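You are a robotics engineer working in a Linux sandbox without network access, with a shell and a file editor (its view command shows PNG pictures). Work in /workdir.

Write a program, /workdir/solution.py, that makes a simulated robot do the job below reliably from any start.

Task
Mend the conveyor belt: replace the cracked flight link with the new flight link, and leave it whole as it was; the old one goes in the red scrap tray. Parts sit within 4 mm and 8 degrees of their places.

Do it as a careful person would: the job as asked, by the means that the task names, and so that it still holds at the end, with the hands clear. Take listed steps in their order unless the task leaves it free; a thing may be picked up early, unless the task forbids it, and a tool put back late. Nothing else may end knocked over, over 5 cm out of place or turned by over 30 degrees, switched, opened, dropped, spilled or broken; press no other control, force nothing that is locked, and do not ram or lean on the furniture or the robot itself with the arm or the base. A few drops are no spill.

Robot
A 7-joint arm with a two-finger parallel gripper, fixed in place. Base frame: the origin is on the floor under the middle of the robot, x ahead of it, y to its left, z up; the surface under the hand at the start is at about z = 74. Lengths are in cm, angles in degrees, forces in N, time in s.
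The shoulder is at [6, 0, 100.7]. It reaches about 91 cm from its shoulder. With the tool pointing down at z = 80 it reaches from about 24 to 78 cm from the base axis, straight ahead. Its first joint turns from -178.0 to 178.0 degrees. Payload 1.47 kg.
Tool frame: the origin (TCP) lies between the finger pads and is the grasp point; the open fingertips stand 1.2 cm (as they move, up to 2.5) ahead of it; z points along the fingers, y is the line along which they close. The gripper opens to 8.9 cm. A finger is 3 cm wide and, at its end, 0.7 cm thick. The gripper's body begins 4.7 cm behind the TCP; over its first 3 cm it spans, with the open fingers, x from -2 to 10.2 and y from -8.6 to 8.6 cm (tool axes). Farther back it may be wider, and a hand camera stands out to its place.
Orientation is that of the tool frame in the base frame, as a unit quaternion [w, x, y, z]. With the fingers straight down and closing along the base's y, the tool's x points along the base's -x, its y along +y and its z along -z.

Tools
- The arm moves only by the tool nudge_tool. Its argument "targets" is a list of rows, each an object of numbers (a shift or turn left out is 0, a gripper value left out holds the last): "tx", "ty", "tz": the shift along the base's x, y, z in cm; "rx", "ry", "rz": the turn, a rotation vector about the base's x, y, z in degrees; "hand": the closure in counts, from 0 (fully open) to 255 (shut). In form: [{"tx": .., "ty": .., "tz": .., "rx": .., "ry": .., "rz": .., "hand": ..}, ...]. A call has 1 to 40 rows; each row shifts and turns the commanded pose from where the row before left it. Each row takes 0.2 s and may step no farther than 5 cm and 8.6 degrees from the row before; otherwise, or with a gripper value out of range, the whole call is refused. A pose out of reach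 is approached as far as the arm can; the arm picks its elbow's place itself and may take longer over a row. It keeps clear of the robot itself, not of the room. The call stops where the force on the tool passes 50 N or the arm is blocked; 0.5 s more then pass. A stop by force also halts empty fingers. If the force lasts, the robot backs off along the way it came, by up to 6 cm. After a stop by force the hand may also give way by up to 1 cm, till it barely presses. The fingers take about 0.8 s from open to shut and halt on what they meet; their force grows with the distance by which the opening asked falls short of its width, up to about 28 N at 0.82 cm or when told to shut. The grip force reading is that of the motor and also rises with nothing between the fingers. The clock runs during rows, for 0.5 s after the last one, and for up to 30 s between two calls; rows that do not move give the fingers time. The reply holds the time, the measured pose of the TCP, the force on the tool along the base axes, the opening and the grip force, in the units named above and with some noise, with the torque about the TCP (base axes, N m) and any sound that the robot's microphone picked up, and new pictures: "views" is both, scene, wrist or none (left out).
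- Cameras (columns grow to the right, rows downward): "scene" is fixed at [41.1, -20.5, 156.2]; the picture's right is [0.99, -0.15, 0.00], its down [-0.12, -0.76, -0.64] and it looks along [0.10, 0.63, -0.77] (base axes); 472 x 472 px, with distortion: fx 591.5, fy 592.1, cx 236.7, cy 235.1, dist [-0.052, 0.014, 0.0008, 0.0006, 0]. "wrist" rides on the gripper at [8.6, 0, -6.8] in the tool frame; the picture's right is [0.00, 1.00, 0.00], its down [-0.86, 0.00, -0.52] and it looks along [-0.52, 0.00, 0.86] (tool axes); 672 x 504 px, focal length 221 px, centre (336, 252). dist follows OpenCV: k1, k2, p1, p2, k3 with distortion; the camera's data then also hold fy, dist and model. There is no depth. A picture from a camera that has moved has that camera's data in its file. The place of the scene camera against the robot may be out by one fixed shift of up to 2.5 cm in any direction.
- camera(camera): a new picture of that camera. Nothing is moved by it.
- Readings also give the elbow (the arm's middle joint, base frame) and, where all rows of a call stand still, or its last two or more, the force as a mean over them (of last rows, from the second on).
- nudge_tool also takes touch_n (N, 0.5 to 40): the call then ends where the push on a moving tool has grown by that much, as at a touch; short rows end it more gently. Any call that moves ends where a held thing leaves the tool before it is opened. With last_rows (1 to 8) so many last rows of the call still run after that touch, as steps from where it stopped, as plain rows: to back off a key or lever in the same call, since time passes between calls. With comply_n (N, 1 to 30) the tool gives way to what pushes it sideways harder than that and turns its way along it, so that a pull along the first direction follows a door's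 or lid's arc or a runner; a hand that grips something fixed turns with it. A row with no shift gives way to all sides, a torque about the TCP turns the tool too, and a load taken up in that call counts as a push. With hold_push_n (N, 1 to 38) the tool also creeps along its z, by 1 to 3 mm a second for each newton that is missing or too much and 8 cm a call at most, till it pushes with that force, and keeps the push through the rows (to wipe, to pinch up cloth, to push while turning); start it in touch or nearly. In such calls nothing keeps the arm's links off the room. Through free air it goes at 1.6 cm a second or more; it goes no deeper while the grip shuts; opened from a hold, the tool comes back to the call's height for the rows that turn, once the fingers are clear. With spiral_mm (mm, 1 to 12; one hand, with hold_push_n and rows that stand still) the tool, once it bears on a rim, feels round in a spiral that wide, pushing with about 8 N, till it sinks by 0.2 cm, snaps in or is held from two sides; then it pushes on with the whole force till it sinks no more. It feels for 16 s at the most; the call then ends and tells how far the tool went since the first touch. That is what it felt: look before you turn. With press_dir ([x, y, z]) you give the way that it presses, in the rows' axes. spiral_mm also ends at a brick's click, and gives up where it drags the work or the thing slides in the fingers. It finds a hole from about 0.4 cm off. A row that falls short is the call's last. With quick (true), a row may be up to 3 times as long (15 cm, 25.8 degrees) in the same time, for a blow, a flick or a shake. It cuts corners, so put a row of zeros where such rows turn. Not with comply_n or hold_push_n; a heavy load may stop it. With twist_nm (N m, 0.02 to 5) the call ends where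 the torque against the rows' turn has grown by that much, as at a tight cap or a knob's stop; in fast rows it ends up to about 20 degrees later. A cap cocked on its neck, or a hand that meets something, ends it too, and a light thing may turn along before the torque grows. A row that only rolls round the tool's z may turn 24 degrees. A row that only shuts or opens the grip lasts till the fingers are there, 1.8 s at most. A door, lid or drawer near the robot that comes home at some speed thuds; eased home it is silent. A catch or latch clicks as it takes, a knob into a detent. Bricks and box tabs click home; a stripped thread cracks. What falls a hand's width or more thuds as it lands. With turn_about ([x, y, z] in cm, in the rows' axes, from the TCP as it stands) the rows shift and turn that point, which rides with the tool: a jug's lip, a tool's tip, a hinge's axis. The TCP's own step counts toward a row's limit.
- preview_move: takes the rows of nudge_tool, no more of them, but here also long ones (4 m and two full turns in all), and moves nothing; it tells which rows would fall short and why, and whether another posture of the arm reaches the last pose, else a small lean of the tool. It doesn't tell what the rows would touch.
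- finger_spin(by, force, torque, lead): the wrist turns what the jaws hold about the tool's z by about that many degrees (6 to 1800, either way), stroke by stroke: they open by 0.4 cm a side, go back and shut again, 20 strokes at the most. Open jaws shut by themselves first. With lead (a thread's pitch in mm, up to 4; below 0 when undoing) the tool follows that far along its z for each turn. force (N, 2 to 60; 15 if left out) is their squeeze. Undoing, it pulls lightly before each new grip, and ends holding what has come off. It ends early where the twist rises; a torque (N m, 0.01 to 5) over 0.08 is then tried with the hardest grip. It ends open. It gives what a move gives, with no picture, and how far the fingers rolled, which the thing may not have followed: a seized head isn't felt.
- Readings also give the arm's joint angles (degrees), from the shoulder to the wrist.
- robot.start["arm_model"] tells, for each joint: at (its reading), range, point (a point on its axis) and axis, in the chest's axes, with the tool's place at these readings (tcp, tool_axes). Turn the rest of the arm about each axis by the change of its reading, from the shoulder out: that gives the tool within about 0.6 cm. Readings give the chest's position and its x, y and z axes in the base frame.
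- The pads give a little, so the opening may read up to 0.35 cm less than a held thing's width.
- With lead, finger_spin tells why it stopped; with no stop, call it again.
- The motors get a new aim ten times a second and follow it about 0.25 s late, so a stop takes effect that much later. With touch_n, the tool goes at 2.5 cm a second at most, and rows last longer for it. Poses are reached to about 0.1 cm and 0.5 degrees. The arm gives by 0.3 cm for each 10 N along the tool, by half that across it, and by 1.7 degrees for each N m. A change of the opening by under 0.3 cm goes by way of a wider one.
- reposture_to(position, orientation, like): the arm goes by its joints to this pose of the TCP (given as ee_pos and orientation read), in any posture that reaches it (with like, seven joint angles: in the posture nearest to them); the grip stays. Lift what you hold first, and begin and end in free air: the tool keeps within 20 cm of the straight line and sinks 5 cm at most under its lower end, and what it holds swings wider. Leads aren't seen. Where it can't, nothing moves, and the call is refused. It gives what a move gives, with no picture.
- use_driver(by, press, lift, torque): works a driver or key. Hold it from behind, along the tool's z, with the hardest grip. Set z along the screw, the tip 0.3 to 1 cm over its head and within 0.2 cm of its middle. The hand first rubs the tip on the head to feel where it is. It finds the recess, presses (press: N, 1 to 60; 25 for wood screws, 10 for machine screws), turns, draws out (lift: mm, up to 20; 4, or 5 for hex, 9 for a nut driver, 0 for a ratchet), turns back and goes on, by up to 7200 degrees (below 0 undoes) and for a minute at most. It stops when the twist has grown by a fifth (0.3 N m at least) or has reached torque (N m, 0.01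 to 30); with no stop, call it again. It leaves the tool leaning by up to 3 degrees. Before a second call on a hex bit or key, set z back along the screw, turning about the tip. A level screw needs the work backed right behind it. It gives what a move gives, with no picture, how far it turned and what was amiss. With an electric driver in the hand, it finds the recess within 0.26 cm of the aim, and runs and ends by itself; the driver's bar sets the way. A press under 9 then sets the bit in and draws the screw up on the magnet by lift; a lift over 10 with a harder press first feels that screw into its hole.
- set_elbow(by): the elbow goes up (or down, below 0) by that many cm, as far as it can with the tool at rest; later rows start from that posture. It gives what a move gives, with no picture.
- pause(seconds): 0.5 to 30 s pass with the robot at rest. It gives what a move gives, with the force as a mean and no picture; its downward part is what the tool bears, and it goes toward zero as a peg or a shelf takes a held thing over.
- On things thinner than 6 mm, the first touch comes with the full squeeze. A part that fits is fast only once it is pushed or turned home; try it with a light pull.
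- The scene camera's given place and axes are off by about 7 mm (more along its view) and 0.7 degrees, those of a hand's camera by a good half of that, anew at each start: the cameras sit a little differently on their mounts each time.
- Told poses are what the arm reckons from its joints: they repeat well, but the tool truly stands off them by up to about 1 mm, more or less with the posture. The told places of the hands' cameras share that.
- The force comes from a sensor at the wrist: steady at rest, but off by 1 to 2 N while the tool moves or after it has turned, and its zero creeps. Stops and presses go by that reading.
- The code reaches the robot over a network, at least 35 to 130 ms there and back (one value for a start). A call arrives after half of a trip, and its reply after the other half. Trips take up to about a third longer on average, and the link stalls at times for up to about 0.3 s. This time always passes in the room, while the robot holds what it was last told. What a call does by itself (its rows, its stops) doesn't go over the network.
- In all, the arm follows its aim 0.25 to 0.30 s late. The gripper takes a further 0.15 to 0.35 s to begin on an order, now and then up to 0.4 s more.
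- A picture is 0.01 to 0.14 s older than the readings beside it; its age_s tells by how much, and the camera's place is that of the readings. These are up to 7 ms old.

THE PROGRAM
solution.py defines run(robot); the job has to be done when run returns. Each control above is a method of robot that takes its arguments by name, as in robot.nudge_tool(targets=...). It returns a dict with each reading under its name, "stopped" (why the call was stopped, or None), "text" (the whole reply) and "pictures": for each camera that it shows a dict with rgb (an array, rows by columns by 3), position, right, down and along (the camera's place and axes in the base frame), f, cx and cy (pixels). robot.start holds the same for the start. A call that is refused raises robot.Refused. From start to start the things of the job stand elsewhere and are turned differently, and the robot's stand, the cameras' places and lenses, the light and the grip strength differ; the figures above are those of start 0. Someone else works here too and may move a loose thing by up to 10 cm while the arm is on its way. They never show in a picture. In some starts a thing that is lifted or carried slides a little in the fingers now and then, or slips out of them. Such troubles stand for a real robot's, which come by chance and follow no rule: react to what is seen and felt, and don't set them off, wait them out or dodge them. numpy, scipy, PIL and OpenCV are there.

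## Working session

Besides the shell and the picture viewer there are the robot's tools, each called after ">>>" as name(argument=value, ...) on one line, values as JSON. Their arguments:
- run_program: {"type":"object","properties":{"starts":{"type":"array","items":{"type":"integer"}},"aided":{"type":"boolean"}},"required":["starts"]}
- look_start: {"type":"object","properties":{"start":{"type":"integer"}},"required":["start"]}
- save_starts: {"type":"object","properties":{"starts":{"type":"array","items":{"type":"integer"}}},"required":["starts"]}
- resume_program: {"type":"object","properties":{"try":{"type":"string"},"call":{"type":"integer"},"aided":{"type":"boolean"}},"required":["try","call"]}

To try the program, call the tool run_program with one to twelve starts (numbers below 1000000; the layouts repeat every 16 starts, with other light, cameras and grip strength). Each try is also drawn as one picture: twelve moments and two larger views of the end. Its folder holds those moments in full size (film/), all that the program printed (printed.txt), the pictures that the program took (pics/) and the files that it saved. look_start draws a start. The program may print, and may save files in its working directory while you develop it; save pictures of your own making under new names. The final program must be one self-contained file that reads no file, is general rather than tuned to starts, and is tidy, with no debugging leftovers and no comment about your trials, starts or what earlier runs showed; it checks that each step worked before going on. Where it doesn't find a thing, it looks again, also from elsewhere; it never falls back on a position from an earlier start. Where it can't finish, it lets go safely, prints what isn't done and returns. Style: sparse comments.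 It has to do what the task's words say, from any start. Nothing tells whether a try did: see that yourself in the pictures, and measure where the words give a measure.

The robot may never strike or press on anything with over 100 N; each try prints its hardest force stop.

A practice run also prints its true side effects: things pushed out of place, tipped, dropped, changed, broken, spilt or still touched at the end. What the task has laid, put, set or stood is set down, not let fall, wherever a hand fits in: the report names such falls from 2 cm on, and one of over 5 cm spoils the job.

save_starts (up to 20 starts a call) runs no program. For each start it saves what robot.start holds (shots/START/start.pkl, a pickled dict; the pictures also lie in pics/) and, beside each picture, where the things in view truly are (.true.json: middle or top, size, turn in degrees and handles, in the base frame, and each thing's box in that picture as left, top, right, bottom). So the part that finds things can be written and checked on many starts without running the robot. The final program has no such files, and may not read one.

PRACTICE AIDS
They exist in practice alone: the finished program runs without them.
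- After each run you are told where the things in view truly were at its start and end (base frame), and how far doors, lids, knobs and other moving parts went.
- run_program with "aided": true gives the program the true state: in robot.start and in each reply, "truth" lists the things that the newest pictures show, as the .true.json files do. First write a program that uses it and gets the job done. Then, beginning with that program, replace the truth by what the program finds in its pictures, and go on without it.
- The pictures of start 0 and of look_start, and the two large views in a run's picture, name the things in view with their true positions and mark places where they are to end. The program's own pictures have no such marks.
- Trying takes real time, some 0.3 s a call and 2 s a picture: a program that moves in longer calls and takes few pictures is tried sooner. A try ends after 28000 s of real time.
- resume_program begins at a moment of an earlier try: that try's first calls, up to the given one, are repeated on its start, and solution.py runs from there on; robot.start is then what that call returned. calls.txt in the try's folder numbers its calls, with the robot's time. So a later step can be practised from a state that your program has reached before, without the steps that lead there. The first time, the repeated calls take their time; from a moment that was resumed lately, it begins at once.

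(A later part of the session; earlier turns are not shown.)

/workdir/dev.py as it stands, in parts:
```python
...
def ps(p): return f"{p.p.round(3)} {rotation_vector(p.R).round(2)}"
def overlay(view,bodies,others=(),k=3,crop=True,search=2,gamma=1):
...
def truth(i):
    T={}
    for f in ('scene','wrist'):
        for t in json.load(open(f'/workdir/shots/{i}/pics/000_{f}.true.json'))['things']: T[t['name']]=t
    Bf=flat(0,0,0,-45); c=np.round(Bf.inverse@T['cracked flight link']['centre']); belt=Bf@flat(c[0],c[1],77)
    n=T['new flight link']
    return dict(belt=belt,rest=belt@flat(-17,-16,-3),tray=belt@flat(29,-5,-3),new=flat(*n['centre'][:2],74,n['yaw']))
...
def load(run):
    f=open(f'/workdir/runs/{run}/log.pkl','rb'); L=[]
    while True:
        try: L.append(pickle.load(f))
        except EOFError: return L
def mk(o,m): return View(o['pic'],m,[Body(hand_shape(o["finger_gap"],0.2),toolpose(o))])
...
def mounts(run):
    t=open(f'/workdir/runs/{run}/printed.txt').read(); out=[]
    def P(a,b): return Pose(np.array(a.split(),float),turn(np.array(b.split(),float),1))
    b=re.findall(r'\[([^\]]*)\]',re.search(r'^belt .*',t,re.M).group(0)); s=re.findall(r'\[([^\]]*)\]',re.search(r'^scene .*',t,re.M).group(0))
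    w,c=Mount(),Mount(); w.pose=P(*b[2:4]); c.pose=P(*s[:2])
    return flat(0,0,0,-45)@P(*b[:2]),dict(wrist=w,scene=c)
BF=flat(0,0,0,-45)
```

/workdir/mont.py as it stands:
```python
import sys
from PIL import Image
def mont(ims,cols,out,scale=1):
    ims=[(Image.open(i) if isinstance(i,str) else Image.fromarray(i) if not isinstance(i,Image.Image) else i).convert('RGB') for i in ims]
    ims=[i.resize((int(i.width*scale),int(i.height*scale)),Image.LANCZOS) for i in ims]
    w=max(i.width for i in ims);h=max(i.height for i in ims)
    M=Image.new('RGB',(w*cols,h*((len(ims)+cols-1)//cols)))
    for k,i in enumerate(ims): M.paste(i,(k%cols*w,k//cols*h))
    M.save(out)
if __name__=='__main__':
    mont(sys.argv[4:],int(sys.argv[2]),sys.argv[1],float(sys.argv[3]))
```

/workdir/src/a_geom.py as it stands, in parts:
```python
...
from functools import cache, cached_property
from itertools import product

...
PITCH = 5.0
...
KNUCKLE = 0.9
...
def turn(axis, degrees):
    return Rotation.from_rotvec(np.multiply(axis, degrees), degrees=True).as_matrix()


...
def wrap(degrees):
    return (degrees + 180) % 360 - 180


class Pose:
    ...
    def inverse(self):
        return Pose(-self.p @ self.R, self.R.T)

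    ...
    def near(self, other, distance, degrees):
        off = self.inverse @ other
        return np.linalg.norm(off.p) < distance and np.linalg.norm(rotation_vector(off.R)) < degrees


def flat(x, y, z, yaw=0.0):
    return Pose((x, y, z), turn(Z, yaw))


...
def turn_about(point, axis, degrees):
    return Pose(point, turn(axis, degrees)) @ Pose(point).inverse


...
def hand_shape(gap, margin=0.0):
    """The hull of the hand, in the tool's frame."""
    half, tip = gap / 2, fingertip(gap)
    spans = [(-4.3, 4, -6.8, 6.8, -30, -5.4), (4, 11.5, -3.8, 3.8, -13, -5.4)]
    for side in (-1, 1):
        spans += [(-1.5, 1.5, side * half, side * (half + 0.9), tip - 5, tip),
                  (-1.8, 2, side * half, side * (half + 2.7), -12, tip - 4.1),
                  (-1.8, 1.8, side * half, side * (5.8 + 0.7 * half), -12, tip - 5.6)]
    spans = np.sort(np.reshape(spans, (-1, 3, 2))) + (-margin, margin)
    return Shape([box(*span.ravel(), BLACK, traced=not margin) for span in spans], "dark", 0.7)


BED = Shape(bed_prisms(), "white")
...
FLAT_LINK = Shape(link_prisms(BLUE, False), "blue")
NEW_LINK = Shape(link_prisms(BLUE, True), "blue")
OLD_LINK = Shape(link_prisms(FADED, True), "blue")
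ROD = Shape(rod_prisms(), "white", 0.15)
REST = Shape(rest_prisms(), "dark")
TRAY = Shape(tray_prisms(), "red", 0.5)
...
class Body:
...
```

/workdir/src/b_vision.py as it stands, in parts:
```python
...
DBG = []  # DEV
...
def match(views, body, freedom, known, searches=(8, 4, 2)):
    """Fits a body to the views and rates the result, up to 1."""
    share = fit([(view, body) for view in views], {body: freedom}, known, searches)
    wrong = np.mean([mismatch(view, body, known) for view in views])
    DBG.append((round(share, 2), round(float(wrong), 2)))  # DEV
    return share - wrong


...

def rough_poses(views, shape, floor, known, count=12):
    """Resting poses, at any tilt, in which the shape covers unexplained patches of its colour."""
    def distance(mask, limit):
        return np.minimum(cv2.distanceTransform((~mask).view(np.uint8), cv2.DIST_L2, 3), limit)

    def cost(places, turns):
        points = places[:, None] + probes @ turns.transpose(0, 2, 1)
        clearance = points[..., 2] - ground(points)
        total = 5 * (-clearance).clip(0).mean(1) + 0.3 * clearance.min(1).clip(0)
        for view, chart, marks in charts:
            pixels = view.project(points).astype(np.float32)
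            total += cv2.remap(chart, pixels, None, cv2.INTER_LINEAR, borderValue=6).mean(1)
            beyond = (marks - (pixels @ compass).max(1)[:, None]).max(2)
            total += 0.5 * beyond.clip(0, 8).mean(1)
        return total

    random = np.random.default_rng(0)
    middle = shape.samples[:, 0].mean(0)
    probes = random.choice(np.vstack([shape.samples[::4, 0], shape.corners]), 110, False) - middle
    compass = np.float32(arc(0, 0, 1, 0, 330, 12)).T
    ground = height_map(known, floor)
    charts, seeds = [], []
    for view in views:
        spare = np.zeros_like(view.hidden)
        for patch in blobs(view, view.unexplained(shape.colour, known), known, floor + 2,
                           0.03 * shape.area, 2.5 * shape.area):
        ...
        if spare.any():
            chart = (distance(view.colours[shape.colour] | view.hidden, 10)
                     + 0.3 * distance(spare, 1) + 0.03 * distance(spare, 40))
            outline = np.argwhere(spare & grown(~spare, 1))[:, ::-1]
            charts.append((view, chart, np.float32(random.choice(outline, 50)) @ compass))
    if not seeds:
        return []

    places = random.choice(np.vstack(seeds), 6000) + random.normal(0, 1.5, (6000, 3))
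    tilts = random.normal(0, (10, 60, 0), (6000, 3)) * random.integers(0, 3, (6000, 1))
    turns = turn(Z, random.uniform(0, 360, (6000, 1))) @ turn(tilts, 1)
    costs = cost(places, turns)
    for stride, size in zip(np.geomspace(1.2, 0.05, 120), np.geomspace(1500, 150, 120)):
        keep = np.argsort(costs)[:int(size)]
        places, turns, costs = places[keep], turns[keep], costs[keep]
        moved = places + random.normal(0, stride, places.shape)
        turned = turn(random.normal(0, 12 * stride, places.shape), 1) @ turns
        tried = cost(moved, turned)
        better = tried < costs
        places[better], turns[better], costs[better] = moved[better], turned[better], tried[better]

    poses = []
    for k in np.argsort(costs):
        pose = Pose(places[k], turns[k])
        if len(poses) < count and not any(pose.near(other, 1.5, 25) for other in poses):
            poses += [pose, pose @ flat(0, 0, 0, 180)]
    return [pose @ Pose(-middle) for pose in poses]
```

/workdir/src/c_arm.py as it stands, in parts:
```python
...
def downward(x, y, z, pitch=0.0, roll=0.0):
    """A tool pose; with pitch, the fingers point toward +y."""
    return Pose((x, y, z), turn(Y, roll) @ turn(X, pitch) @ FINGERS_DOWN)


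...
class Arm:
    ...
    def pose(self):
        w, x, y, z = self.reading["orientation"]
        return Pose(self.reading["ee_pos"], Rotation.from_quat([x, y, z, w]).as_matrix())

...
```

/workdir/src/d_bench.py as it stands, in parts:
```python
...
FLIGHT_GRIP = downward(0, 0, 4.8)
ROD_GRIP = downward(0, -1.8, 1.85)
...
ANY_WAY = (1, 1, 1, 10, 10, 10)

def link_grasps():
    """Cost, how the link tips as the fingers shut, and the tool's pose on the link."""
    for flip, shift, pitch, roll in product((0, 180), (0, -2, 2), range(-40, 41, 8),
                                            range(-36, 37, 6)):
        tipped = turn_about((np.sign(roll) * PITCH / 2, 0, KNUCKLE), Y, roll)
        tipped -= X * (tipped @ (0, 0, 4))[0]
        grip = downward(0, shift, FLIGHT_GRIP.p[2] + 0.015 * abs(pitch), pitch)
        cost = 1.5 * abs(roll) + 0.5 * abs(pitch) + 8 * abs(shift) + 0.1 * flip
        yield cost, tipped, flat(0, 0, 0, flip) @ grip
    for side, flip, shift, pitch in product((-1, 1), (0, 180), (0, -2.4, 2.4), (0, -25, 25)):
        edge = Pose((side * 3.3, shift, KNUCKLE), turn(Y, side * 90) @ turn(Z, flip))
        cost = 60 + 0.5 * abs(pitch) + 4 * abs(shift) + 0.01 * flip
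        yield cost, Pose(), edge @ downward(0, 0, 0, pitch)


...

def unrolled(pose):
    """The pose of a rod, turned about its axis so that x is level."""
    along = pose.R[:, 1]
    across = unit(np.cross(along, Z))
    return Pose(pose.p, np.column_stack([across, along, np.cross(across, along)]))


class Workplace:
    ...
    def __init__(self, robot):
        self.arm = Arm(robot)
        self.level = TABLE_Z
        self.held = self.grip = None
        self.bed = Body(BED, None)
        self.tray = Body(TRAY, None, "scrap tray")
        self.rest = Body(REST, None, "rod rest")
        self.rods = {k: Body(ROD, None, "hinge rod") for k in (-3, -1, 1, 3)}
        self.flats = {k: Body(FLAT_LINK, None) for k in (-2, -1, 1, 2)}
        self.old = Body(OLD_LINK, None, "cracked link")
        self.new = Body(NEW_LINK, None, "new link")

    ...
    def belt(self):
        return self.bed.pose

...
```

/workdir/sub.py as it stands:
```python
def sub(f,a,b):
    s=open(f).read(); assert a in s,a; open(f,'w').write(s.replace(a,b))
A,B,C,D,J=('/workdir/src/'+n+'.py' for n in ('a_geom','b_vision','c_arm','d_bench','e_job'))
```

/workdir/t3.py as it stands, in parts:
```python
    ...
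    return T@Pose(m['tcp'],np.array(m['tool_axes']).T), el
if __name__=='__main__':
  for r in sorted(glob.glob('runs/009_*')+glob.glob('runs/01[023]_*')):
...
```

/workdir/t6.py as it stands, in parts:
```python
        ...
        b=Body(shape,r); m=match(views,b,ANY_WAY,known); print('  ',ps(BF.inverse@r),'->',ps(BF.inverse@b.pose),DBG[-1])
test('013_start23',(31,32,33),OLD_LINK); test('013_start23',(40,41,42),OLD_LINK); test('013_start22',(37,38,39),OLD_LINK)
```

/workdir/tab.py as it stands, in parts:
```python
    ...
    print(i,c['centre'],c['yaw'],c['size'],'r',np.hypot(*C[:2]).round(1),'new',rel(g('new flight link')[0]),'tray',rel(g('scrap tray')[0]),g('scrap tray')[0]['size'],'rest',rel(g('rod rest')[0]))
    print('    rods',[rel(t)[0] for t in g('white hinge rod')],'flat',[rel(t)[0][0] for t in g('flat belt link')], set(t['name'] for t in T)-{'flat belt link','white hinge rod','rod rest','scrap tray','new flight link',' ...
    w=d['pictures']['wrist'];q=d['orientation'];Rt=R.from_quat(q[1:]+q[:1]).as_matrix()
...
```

View /tmp/v.png

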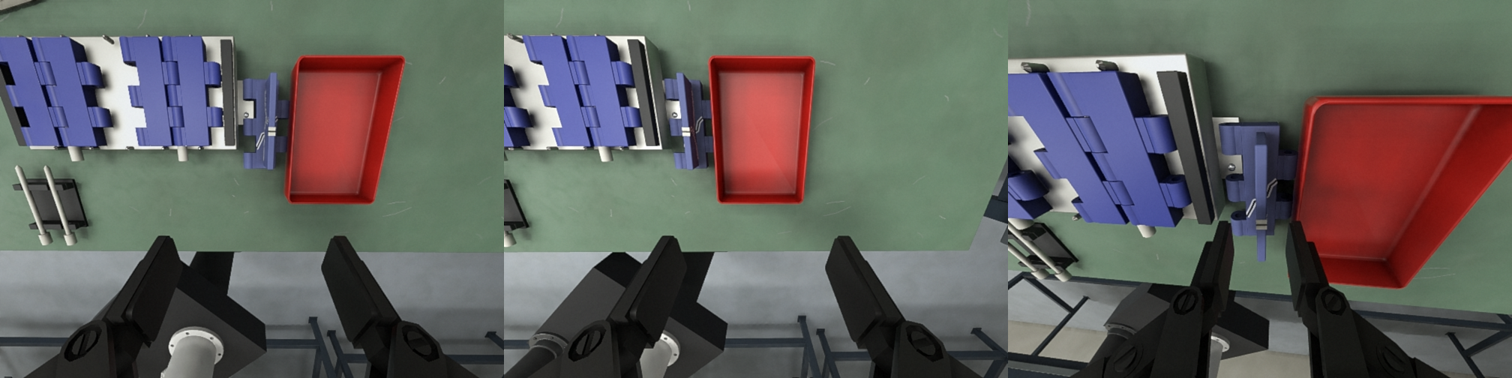

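```bash
cd /workdir && nproc && cat > bench.py <<'E'
from dev import *
import sys
from multiprocessing import Pool
def episodes(run):
    out=[]; pics=[]
    for l in open(f'runs/{run}/printed.txt'):
        m=re.match(r'\s+#\d+ pic (\d+) wrist',l)
        if m: pics.append(int(m[1]))
        elif l.startswith('adopt'):
            if len(pics)==3: out.append((run,tuple(pics),l[6:].split(' [')[0]))
            pics=[]
        elif not l.startswith('  #'): pics=[]
    return out
def test(e):
    cv2.setNumThreads(1)
    run,ks,name=e; belt,M=mounts(run); L=load(run)
    T={}
    for o in L[:ks[-1]+1]:
        for t in o['truth'] or []: T[t['name']]=t
    now=[t for k in ks for t in L[k]['truth'] or []]
    tn={'cracked link':'cracked flight link','new link':'new flight link','hinge rod':'white hinge rod'}.get(name)
    if not tn: return
    shape={'c':OLD_LINK,'n':NEW_LINK,'h':ROD}[name[0]]
    def at(n,dz): t=T[n]; return flat(*t['centre'][:2],t['centre'][2]-dz,t['yaw'])
    known=[Body(BED,belt),Body(TRAY,at('red scrap tray',2)),Body(REST,at('rod rest',1.1))]+[Body(ROD,belt@flat(k*2.5,-6,.85)) for k in (-3,3)]+[Body(FLAT_LINK,belt@flat(5*k,0,0)) for k in(-2,-1,1,2)]
    for n,s in (('cracked flight link',OLD_LINK),('new flight link',NEW_LINK)):
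        if s is not shape: known.append(Body(s,at(n,2.7)))
    views=[mk(L[k],M['wrist']) for k in ks]
    tr=[t for t in now if t['name']==tn]
    if shape is not ROD and len(tr)<3: return
    t=time.process_time(); R=rough_poses(views,shape,belt.p[2]-3,known); t1=time.process_time()-t; res=[]
    for i,r in enumerate(R):
        b=Body(shape,r); m=match(views,b,ANY_WAY,known); c=b.pose@((0,0,2.7) if shape is not ROD else (0,4.95,0))
        res.append((round(m,2),i,round(min(np.linalg.norm(c-t['centre']) for t in tr),1),round(b.pose.tilt),round(wrap(b.pose.yaw-tr[0]['yaw']))))
    res.sort(reverse=True); res=[tuple(map(float,r)) for r in res]
    other=next((r for r in res if abs(r[3]-res[0][3])>10 or abs(wrap(r[4]-res[0][4]))>10),None)
    return f"{run} {ks[0]} {name[:3]} at {(belt.inverse@tr[0]['centre']).round(0)} tilt {tr[0]['tilt']} camx {(belt.inverse@views[1].pose.p)[0]:.0f} {t1:.0f}+{time.process_time()-t-t1:.0f}s best {res[:1]} next {other}".replace('.0,',',').replace('.0)',')')
if __name__=='__main__':
    E=[e for r in sorted(sum((glob.glob('runs/'+g+'*') for g in sys.argv[2:]),[])) for e in episodes(r[5:]) if e[2][0] in sys.argv[1]]
    E=[e for e in E if not (e[0] in('013_start22','013_start23') and e[1][0]>40)]
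    with Pool() as p:
        for r in p.imap(test,E):
            if r: print(r)
E
export OMP_NUM_THREADS=1 OPENBLAS_NUM_THREADS=1; time python3 bench.py cn 013 015
```

```text
2
013_start0 36 new at [-31.  -2.  -0.] tilt 0 camx -21 5+1s best [(0.89, 0, 0.2, 1, 0)] next (0.69, 4, 3.7, 180, 180)
013_start0 42 new at [-30.  -3.  -0.] tilt 0 camx -20 5+0s best [(0.93, 0, 0.1, 1, 0)] next (0.18, 2, 0.9, 126, -178)
013_start0 48 new at [-20.  -4.  -0.] tilt 4 camx -12 5+0s best [(0.92, 0, 0.1, 4, 0)] next (0.22, 1, 0.1, 3, 180)
013_start15 38 cra at [28. -6.  0.] tilt 0 camx 28 6+0s best [(0.86, 0, 0, 0, 0)] next (0.29, 2, 1.2, 123, -179)
013_start22 37 cra at [0. 0. 3.] tilt 0 camx 11 6+2s best [(0.79, 0, 0.1, 0, 0)] next (0.43, 1, 0.3, 7, 179)
013_start22 40 cra at [0. 0. 3.] tilt 0 camx 11 6+1s best [(0.8, 0, 0.1, 0, 0)] next (0.38, 1, 0.3, 7, 179)
013_start23 31 cra at [19. -4.  0.] tilt 6 camx 28 6+1s best [(0.71, 4, 0.2, 6, -1)] next (0.16, 0, 1.5, 40, -1)
013_start23 34 cra at [19. -4.  0.] tilt 6 camx -25 6+1s best [(0.57, 0, 1, 42, 179)] next (0.43, 6, 1.9, 67, 178)
013_start23 37 cra at [19. -4.  0.] tilt 6 camx 0 6+1s best [(0.75, 0, 0.2, 5, -1)] next (0.33, 1, 0.1, 4, 179)
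013_start23 40 cra at [19. -4.  0.] tilt 6 camx 25 6+1s best [(0.66, 2, 0.2, 6, -1)] next (0.22, 6, 1.7, 143, -179)
015_start1 19 cra at [-0. -0.  3.] tilt 0 camx -0 6+1s best [(0.61, 0, 0.1, 0, 1)] next (0.24, 8, 1.2, 12, -3)
015_start1 24 cra at [18. -3.  1.] tilt 53 camx 28 6+1s best [(0.41, 0, 0.2, 55, 1)] next (0.2, 7, 0.7, 87, 178)
015_start1 27 cra at [18. -3.  1.] tilt 53 camx -25 4+1s best [(0.28, 11, 2.1, 14, -177)] next (0.18, 3, 2.2, 164, 178)
015_start1 30 cra at [18. -3.  1.] tilt 53 camx -0 5+1s best [(0.59, 11, 0.4, 53, 1)] next (0.53, 8, 0.4, 57, -179)
015_start1 34 cra at [18. -3.  1.] tilt 53 camx 16 6+1s best [(0.46, 0, 0.1, 53, 2)] next (0.27, 1, 0.2, 56, -178)
015_start1 37 cra at [18. -3.  1.] tilt 53 camx -25 4+1s best [(0.32, 5, 2.2, 14, -176)] next (0.17, 3, 3.6, 168, 178)
015_start1 41 cra at [18. -3.  1.] tilt 53 camx 16 6+0s best [(0.47, 0, 0.1, 53, 2)] next (0.27, 1, 0.3, 59, -178)
015_start1 44 cra at [18. -3.  1.] tilt 53 camx -25 4+1s best [(0.42, 9, 1.5, 87, -7)] next (0.19, 10, 1.2, 139, 22)
015_start1 49 cra at [18. -3.  1.] tilt 53 camx 14 6+0s best [(0.46, 0, 0.1, 55, 1)] next (0.31, 1, 0.2, 58, -179)
015_start1 52 cra at [18. -3.  1.] tilt 53 camx -26 4+1s best [(0.67, 8, 0.6, 54, 0)] next (0.44, 9, 0.6, 52, 179)
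015_start1 56 cra at [18. -3.  1.] tilt 53 camx 16 5+0s best [(0.55, 0, 0.1, 53, 1)] next (0.35, 1, 0.1, 55, -179)
015_start11 19 cra at [0. 0. 3.] tilt 0 camx 13 6+2s best [(0.84, 0, 0.1, 0, 0)] next (0.24, 1, 0.7, 7, 174)
015_start11 24 cra at [27. -5.  1.] tilt 44 camx 27 6+1s best [(0.96, 6, 0.2, 44, 0)] next (0.38, 1, 0.8, 60, 180)
015_start13 19 cra at [-0. -3.  4.] tilt 0 camx -0 5+1s best [(0.75, 0, 0.1, 0, 0)] next (0.62, 8, 3.6, 180, -180)
015_start22 19 cra at [-0.  0.  3.] tilt 0 camx 0 6+1s best [(0.83, 0, 0.1, 0, 0)] next (0.38, 1, 0.4, 7, 180)
015_start22 24 cra at [19. -3. -0.] tilt 6 camx 28 5+1s best [(0.25, 6, 0.9, 10, 0)] next (0.16, 0, 1.3, 41, 0)
015_start22 27 cra at [19. -3. -0.] tilt 6 camx -25 4+1s best [(0.32, 5, 1.4, 112, -180)] next (0.31, 4, 1.4, 112, 0)
015_start22 30 cra at [19. -3. -0.] tilt 6 camx 0 5+1s best [(0.8, 0, 0.1, 5, 0)] next (0.4, 1, 0.1, 4, 180)
015_start22 34 cra at [19. -3. -0.] tilt 6 camx 19 5+1s best [(0.75, 0, 0.1, 6, 0)] next (0.31, 6, 2.4, 160, 179)
015_start22 38 cra at [19. -3. -0.] tilt 6 camx 19 6+1s best [(0.74, 0, 0.2, 6, 0)] next (0.26, 6, 2.2, 157, 180)
015_start23 19 cra at [19. -6.  0.] tilt 4 camx 28 6+1s best [(0.71, 2, 0.2, 4, 0)] next (0.22, 6, 2.6, 155, -180)
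015_start23 23 cra at [19. -6.  0.] tilt 5 camx 19 5+0s best [(0.71, 0, 0.1, 5, 0)] next (0.1, 4, 1.4, 132, 179)
015_start23 33 new at [-30.  -1.  -0.] tilt 0 camx -26 5+0s best [(0.92, 0, 0.3, 0, 0)] next (0.23, 2, 1.7, 135, -180)
015_start3 19 cra at [21. -4. -0.] tilt 0 camx 28 6+0s best [(0.26, 4, 0.6, 14, 0)] next (0.13, 2, 1.4, 136, -179)
015_start3 22 cra at [21. -4. -0.] tilt 0 camx -25 4+1s best [(0.45, 11, 0.5, 10, -180)] next (0.42, 10, 0.4, 3, 0)
015_start3 25 cra at [21. -4. -0.] tilt 0 camx -0 5+1s best [(0.8, 0, 0.3, 1, 1)] next (0.31, 1, 0.3, 1, -179)
015_start3 31 cra at [30. -6.  0.] tilt 0 camx 22 6+1s best [(0.87, 0, 0.2, 0, 0)] next (0.3, 1, 0.2, 0, 180)
015_start4 19 cra at [19. -3.  1.] tilt 52 camx 28 5+1s best [(0.55, 0, 0.3, 55, -1)] next (0.21, 4, 1.5, 12, -1)
015_start4 23 cra at [19. -3.  1.] tilt 52 camx 16 5+1s best [(0.56, 0, 0.2, 52, -1)] next (0.34, 1, 0.1, 52, -180)
015_start4 27 cra at [19. -3.  1.] tilt 52 camx 17 5+1s best [(0.59, 0, 0.2, 52, 0)] next (0.36, 1, 0.1, 52, -180)
015_start4 31 cra at [19. -3.  1.] tilt 52 camx 16 5+1s best [(0.51, 8, 0.2, 50, -1)] next (0.33, 10, 1.3, 96, 179)
015_start8 19 cra at [  1. -12.   2.] tilt 23 camx 1 5+0s best [(0.72, 0, 0.1, 23, 0)] next (0.31, 1, 0.1, 23, -180)
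real	2m13.401s
user	4m18.049s
sys	0m3.281s
```

```bash
cd /workdir && cat > t8.py <<'E'
from dev import *
run='015_start1'; belt,M=mounts(run); L=load(run)
known=[Body(BED,belt),Body(TRAY,belt@flat(27.85,-4.5,-3,3)),Body(REST,belt@flat(-17,-16,-3))]+[Body(FLAT_LINK,belt@flat(5*k,0,0)) for k in(-2,-1,1,2)]
views=[mk(L[k],M[L[k]['cam']]) for k in (34,35,36)]
b=Body(OLD_LINK,BF@Pose((31.13,53.68,76.6),turn((0.41,53.23,-1.61),1))); print(match(views,b,ANY_WAY,known),DBG[-1],ps(BF.inverse@b.pose))
mont([overlay(v,[b],known,k=4,gamma=.8) for v in views],'/tmp/v.png')
E
cat mont.py | head -20; python3 t8.py
```

```text
import sys
from PIL import Image
def mont(ims,cols,out,scale=1):
    ims=[(Image.open(i) if isinstance(i,str) else Image.fromarray(i) if not isinstance(i,Image.Image) else i).convert('RGB') for i in ims]
    ims=[i.resize((int(i.width*scale),int(i.height*scale)),Image.LANCZOS) for i in ims]
    w=max(i.width for i in ims);h=max(i.height for i in ims)
    M=Image.new('RGB',(w*cols,h*((len(ims)+cols-1)//cols)))
    for k,i in enumerate(ims): M.paste(i,(k%cols*w,k//cols*h))
    M.save(out)
if __name__=='__main__':
    mont(sys.argv[4:],int(sys.argv[2]),sys.argv[1],float(sys.argv[3]))
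0.4468845412141116 (0.49, 0.05) [31.041 53.464 76.434] [ 0.84 53.34 -1.27]Traceback (most recent call last):
  File "/workdir/t8.py", line 6, in <module>
    mont([overlay(v,[b],known,k=4,gamma=.8) for v in views],'/tmp/v.png')
    ~~~~^^^^^^^^^^^^^^^^^^^^^^^^^^^^^^^^^^^^^^^^^^^^^^^^^^^^^^^^^^^^^^^^^
TypeError: mont() missing 1 required positional argument: 'out'
```

View /tmp/v.png

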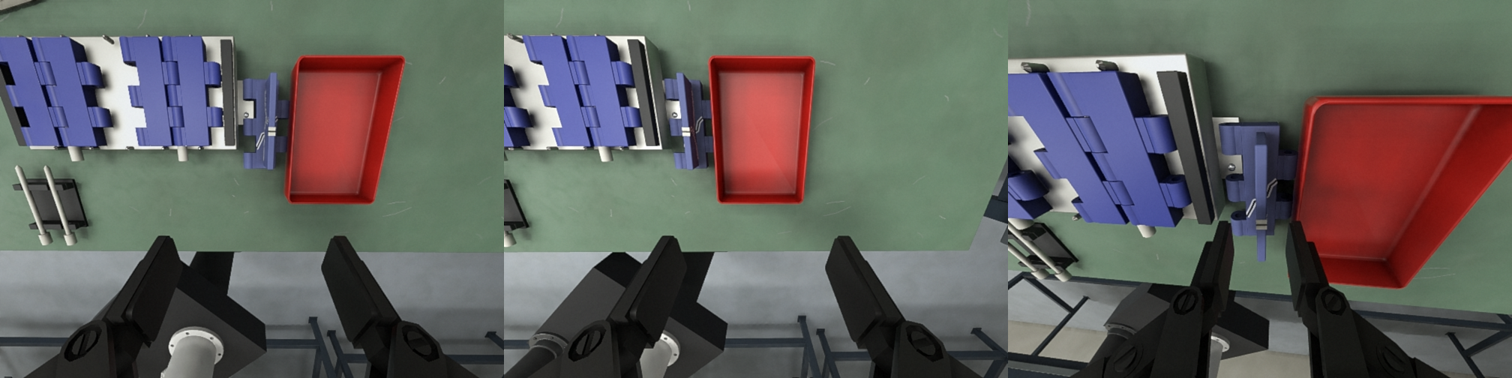

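```bash
cd /workdir && sed -i "s|for v in views\],'/tmp|for v in views],3,'/tmp|" t8.py && python3 t8.py
```

```text
0.4468845412141116 (0.49, 0.05) [31.041 53.464 76.434] [ 0.84 53.34 -1.27]
```

View /tmp/v.png

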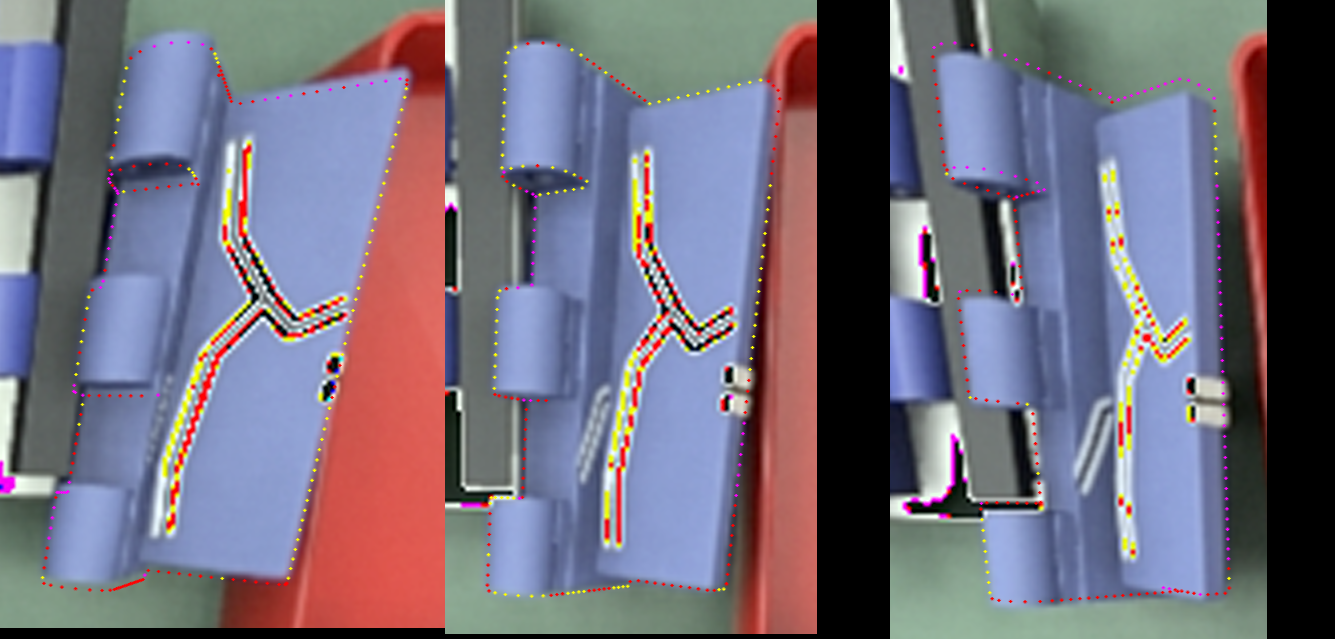

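```bash
cd /workdir && python3 - <<'E'
from sub import *
s=open(B).read(); i=s.index("    places = random.choice(np.vstack(seeds)")
s=s[:i]+'''    places = random.choice(np.vstack(seeds), 6000) + random.normal(0, 1.5, (6000, 3))
    tilts = random.normal(0, (10, 60, 0), (6000, 3)) * random.integers(0, 3, (6000, 1))
    turns = turn(Z, random.uniform(0, 360, (6000, 1))) @ turn(tilts, 1)
    poses = []
    for pose in descend(places, turns, 12, np.geomspace(1500, 150, 120)):
        if len(poses) < 6 and not any(pose.near(other, 1.5, 25) for other in poses):
            poses.append(pose)
    # Outlines tell little about the roll round the long axis or about which end is which.
    rolls = poses[0].R @ turn(Y, np.arange(12, 360, 12)[:, None])
    poses += descend(np.tile(poses[0].p, (len(rolls), 1)), rolls, 0, [len(rolls)] * 120)
    return [pose @ flat(0, 0, 0, flip) @ Pose(-middle) for pose in poses for flip in (0, 180)]


'''
open(B,'w').write(s)
sub(B,'''    random = np.random.default_rng(0)
''','''    def descend(places, turns, spin, sizes):
        costs = cost(places, turns)
        for stride, size in zip(np.geomspace(1.2, 0.05, len(sizes)), sizes):
            keep = np.argsort(costs)[:int(size)]
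            places, turns, costs = places[keep], turns[keep], costs[keep]
            moved = places + random.normal(0, stride, places.shape)
            turned = turn(random.normal(0, spin * stride, places.shape), 1) @ turns
            tried = cost(moved, turned)
            gain = tried < costs
            places[gain], turns[gain], costs[gain] = moved[gain], turned[gain], tried[gain]
        return [Pose(places[k], turns[k]) for k in np.argsort(costs)]

    random = np.random.default_rng(0)
''')
sub(B,"known, count=12):","known):")
sub(A,"""        spans += [(-1.5, 1.5, side * half, side * (half + 0.9), tip - 5, tip),
""","""        spans += [(-1.5, 1.5, side * half, side * (half + 0.8), tip - 0.8, tip),
                  (-1.5, 1.5, side * half, side * (half + 1.5), tip - 5, tip - 0.8),
""")
s=open(D).read(); i=s.index("def link_grasps"); j=s.index("def unrolled")
s=s[:i]+'''class Grasp(NamedTuple):
    cost: float
    grip: Pose
    gap: float
    # How the thing tips as the fingers shut.
    tipped: Pose = Pose()


def link_grasps():
    for flip, shift, pitch, roll in product((0, 180), (0, -2, 2), range(-40, 41, 8),
                                            range(-54, 55, 6)):
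        tipped = turn_about((np.sign(roll) * PITCH / 2, 0, KNUCKLE), Y, roll)
        tipped -= X * (tipped @ (0, 0, 4))[0]
        grip = downward(0, shift, FLIGHT_GRIP.p[2] + 0.015 * abs(pitch), pitch)
        cost = 1.5 * abs(roll) + 0.5 * abs(pitch) + 8 * abs(shift) + 0.1 * flip
        yield Grasp(cost, flat(0, 0, 0, flip) @ grip, 2.4 + 0.035 * abs(roll), tipped)
    for side, flip, shift, pitch in product((-1, 1), (0, 180), (0, -2.4, 2.4), (0, -25, 25)):
        edge = Pose((side * 3.3, shift, KNUCKLE), turn(Y, side * 90) @ turn(Z, flip))
        cost = 60 + 0.5 * abs(pitch) + 4 * abs(shift) + 0.01 * flip
        yield Grasp(cost, edge @ downward(0, 0, 0, pitch), 3.2)


def rod_grasps():
    for y, z, pitch, roll in product((-1.8, -2.3, -0.7, 5), (1.85, 2), range(-30, 31, 10),
                                     range(-30, 31, 15)):
        grip = turn_about(y * Y, X, pitch) @ downward(0, y, z)
        cost = 6 * abs(y - ROD_GRIP.p[1]) + z + abs(pitch) + 0.5 * abs(roll)
        yield Grasp(cost, grip, 2.4, Pose(R=turn(Y, roll)))


'''+s[j:]
open(D,'w').write(s)
E
export OMP_NUM_THREADS=1 OPENBLAS_NUM_THREADS=1; sed -i 's/^from itertools import product/&\nfrom typing import NamedTuple/' src/a_geom.py;  time python3 bench.py cn 013_start23 015 | awk '{print}' | cut -c5-; grep -h "^grasp.*link" runs/01[2-5]*/printed.txt | sed -E 's/ +/ /g; s/-0\. /0. /g' | sort | uniq -c | sort -rn | head -20
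```

```text
start23 31 cra at [19. -4.  0.] tilt 6 camx 28 5+5s best [(0.71, 22, 0.2, 6, -1)] next (0.25, 55, 2.7, 161, 179)
start23 34 cra at [19. -4.  0.] tilt 6 camx -25 5+6s best [(0.8, 27, 0.1, 3, 0)] next (0.6, 26, 0.1, 2, -180)
start23 37 cra at [19. -4.  0.] tilt 6 camx 0 6+6s best [(0.76, 28, 0.2, 5, -1)] next (0.43, 65, 3.4, 177, 179)
start23 40 cra at [19. -4.  0.] tilt 6 camx 25 5+5s best [(0.67, 12, 0.2, 6, -1)] next (0.66, 65, 3.8, 173, 179)
start1 19 cra at [-0. -0.  3.] tilt 0 camx -0 5+6s best [(0.61, 0, 0.1, 0, 1)] next (0.43, 53, 3.2, 173, -179)
start1 24 cra at [18. -3.  1.] tilt 53 camx 28 6+6s best [(0.41, 0, 0.2, 55, 1)] next (0.32, 32, 0.7, 68, 1)
start1 27 cra at [18. -3.  1.] tilt 53 camx -25 4+6s best [(0.54, 32, 0.7, 57, 0)] next (0.4, 50, 1.7, 86, -1)
start1 30 cra at [18. -3.  1.] tilt 53 camx -0 5+6s best [(0.59, 7, 0.4, 53, 1)] next (0.51, 2, 0.4, 53, -178)
start1 34 cra at [18. -3.  1.] tilt 53 camx 16 7+5s best [(0.47, 18, 0.1, 54, 2)] next (0.36, 8, 0.1, 65, 2)
start1 37 cra at [18. -3.  1.] tilt 53 camx -25 4+6s best [(0.62, 36, 0.7, 57, 0)] next (0.48, 32, 1.1, 38, 1)
start1 41 cra at [18. -3.  1.] tilt 53 camx 16 6+5s best [(0.47, 16, 0.1, 54, 2)] next (0.37, 8, 0.1, 65, 2)
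start1 44 cra at [18. -3.  1.] tilt 53 camx -25 5+6s best [(0.56, 36, 0.7, 58, 0)] next (0.47, 37, 1.2, 62, -178)
start1 49 cra at [18. -3.  1.] tilt 53 camx 14 6+6s best [(0.46, 0, 0.1, 55, 1)] next (0.35, 16, 0.2, 43, 2)
start1 52 cra at [18. -3.  1.] tilt 53 camx -26 4+6s best [(0.67, 24, 0.6, 54, 0)] next (0.52, 33, 0.9, 62, -180)
start1 56 cra at [18. -3.  1.] tilt 53 camx 16 6+6s best [(0.55, 8, 0.1, 53, 1)] next (0.35, 39, 1.3, 96, -179)
start11 19 cra at [0. 0. 3.] tilt 0 camx 13 4+5s best [(0.84, 16, 0.1, 0, 0)] next (0.45, 39, 3.2, 167, 179)
start11 24 cra at [27. -5.  1.] tilt 44 camx 27 4+5s best [(0.96, 12, 0.2, 44, 0)] next (0.38, 1, 0.8, 59, 180)
start13 19 cra at [-0. -3.  4.] tilt 0 camx -0 5+5s best [(0.75, 20, 0.1, 0, 0)] next (0.62, 8, 3.6, 180, -180)
start22 19 cra at [-0.  0.  3.] tilt 0 camx 0 4+5s best [(0.83, 0, 0.1, 0, 0)] next (0.43, 58, 2.2, 141, 0)
start22 24 cra at [19. -3. -0.] tilt 6 camx 28 4+5s best [(0.75, 20, 0.1, 6, 0)] next (0.22, 64, 4.1, 175, -1)
start22 27 cra at [19. -3. -0.] tilt 6 camx -25 3+5s best [(0.58, 23, 0.1, 3, 179)] next (0.55, 22, 0.5, 10, -1)
start22 30 cra at [19. -3. -0.] tilt 6 camx 0 5+5s best [(0.8, 30, 0.1, 5, 0)] next (0.47, 67, 3.3, 177, 180)
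start22 34 cra at [19. -3. -0.] tilt 6 camx 19 4+6s best [(0.75, 16, 0.1, 6, 0)] next (0.63, 69, 3.6, 175, 180)
start22 38 cra at [19. -3. -0.] tilt 6 camx 19 4+5s best [(0.74, 14, 0.2, 6, 0)] next (0.63, 67, 3.6, 174, 180)
start23 19 cra at [19. -6.  0.] tilt 4 camx 28 5+4s best [(0.71, 12, 0.2, 4, 0)] next (0.64, 59, 3.6, 174, 180)
start23 23 cra at [19. -6.  0.] tilt 5 camx 19 5+5s best [(0.71, 6, 0.1, 5, 0)] next (0.63, 63, 3.6, 175, 180)
start23 33 new at [-30.  -1.  -0.] tilt 0 camx -26 6+5s best [(0.92, 6, 0.3, 0, 0)] next (0.81, 57, 3.9, 180, -180)
start3 19 cra at [21. -4. -0.] tilt 0 camx 28 5+6s best [(0.68, 18, 0.1, 0, 0)] next (0.26, 4, 0.6, 14, 0)
start3 22 cra at [21. -4. -0.] tilt 0 camx -25 4+5s best [(0.66, 38, 0.4, 3, 1)] next (0.42, 23, 0.4, 3, -180)
start3 25 cra at [21. -4. -0.] tilt 0 camx -0 6+7s best [(0.81, 8, 0.3, 1, 1)] next (0.5, 65, 3.4, 178, -179)
start3 31 cra at [30. -6.  0.] tilt 0 camx 22 5+5s best [(0.87, 6, 0.2, 0, 0)] next (0.67, 61, 3.3, 174, 179)
start4 19 cra at [19. -3.  1.] tilt 52 camx 28 4+5s best [(0.55, 0, 0.3, 55, -1)] next (0.43, 26, 0.7, 67, 0)
start4 23 cra at [19. -3.  1.] tilt 52 camx 16 5+4s best [(0.57, 6, 0.2, 53, -1)] next (0.34, 11, 0.3, 53, 178)
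start4 27 cra at [19. -3.  1.] tilt 52 camx 17 5+5s best [(0.59, 14, 0.2, 52, -1)] next (0.36, 1, 0.1, 52, -180)
start4 31 cra at [19. -3.  1.] tilt 52 camx 16 5+6s best [(0.54, 5, 0.2, 52, 0)] next (0.32, 43, 1.3, 96, 179)
start8 19 cra at [  1. -12.   2.] tilt 23 camx 1 6+4s best [(0.72, 4, 0.1, 23, 0)] next (0.31, 1, 0.1, 23, -180)
     26 grasp cracked link [0. 0. 4.8] [0. 0. 0.]
     17 grasp new link [0. 0. 4.8] [0. 0. 0.]
      3 grasp cracked link [0. 0. 4.92] [ 8. 0. -0.]
      3 grasp cracked link [ 0. 0. 4.8] [0. 0. 0.]
      1 grasp new link [0. 0. 5.04] [16. 0. 0.]
      1 grasp new link [0. 0. 5.04] [-16. 0. -0.]
      1 grasp new link [0. 0. 4.92] [8. 0. 0.]
      1 grasp new link [0. -2. 5.28] [32. 0. 0.]
      1 grasp new link [-0.37 0. 5.59] [ 7.88 -23.96 1.68]
      1 grasp cracked link [0. 0. 4.92] [8. 0. 0.]
      1 grasp cracked link [-0.19 0. 5.35] [ 7.97 -11.98 0.84]
      1 grasp cracked link [-0.17 0. 5.23] [ 0. -12. -0.]
      1 grasp cracked link [-0.11 0. 5.28] [15.99 -5.96 0.84]
      1 grasp cracked link [-0.1 0. 5.16] [ 7.99 -5.99 0.42]
real	3m10.862s
user	6m7.458s
sys	0m2.598s
```

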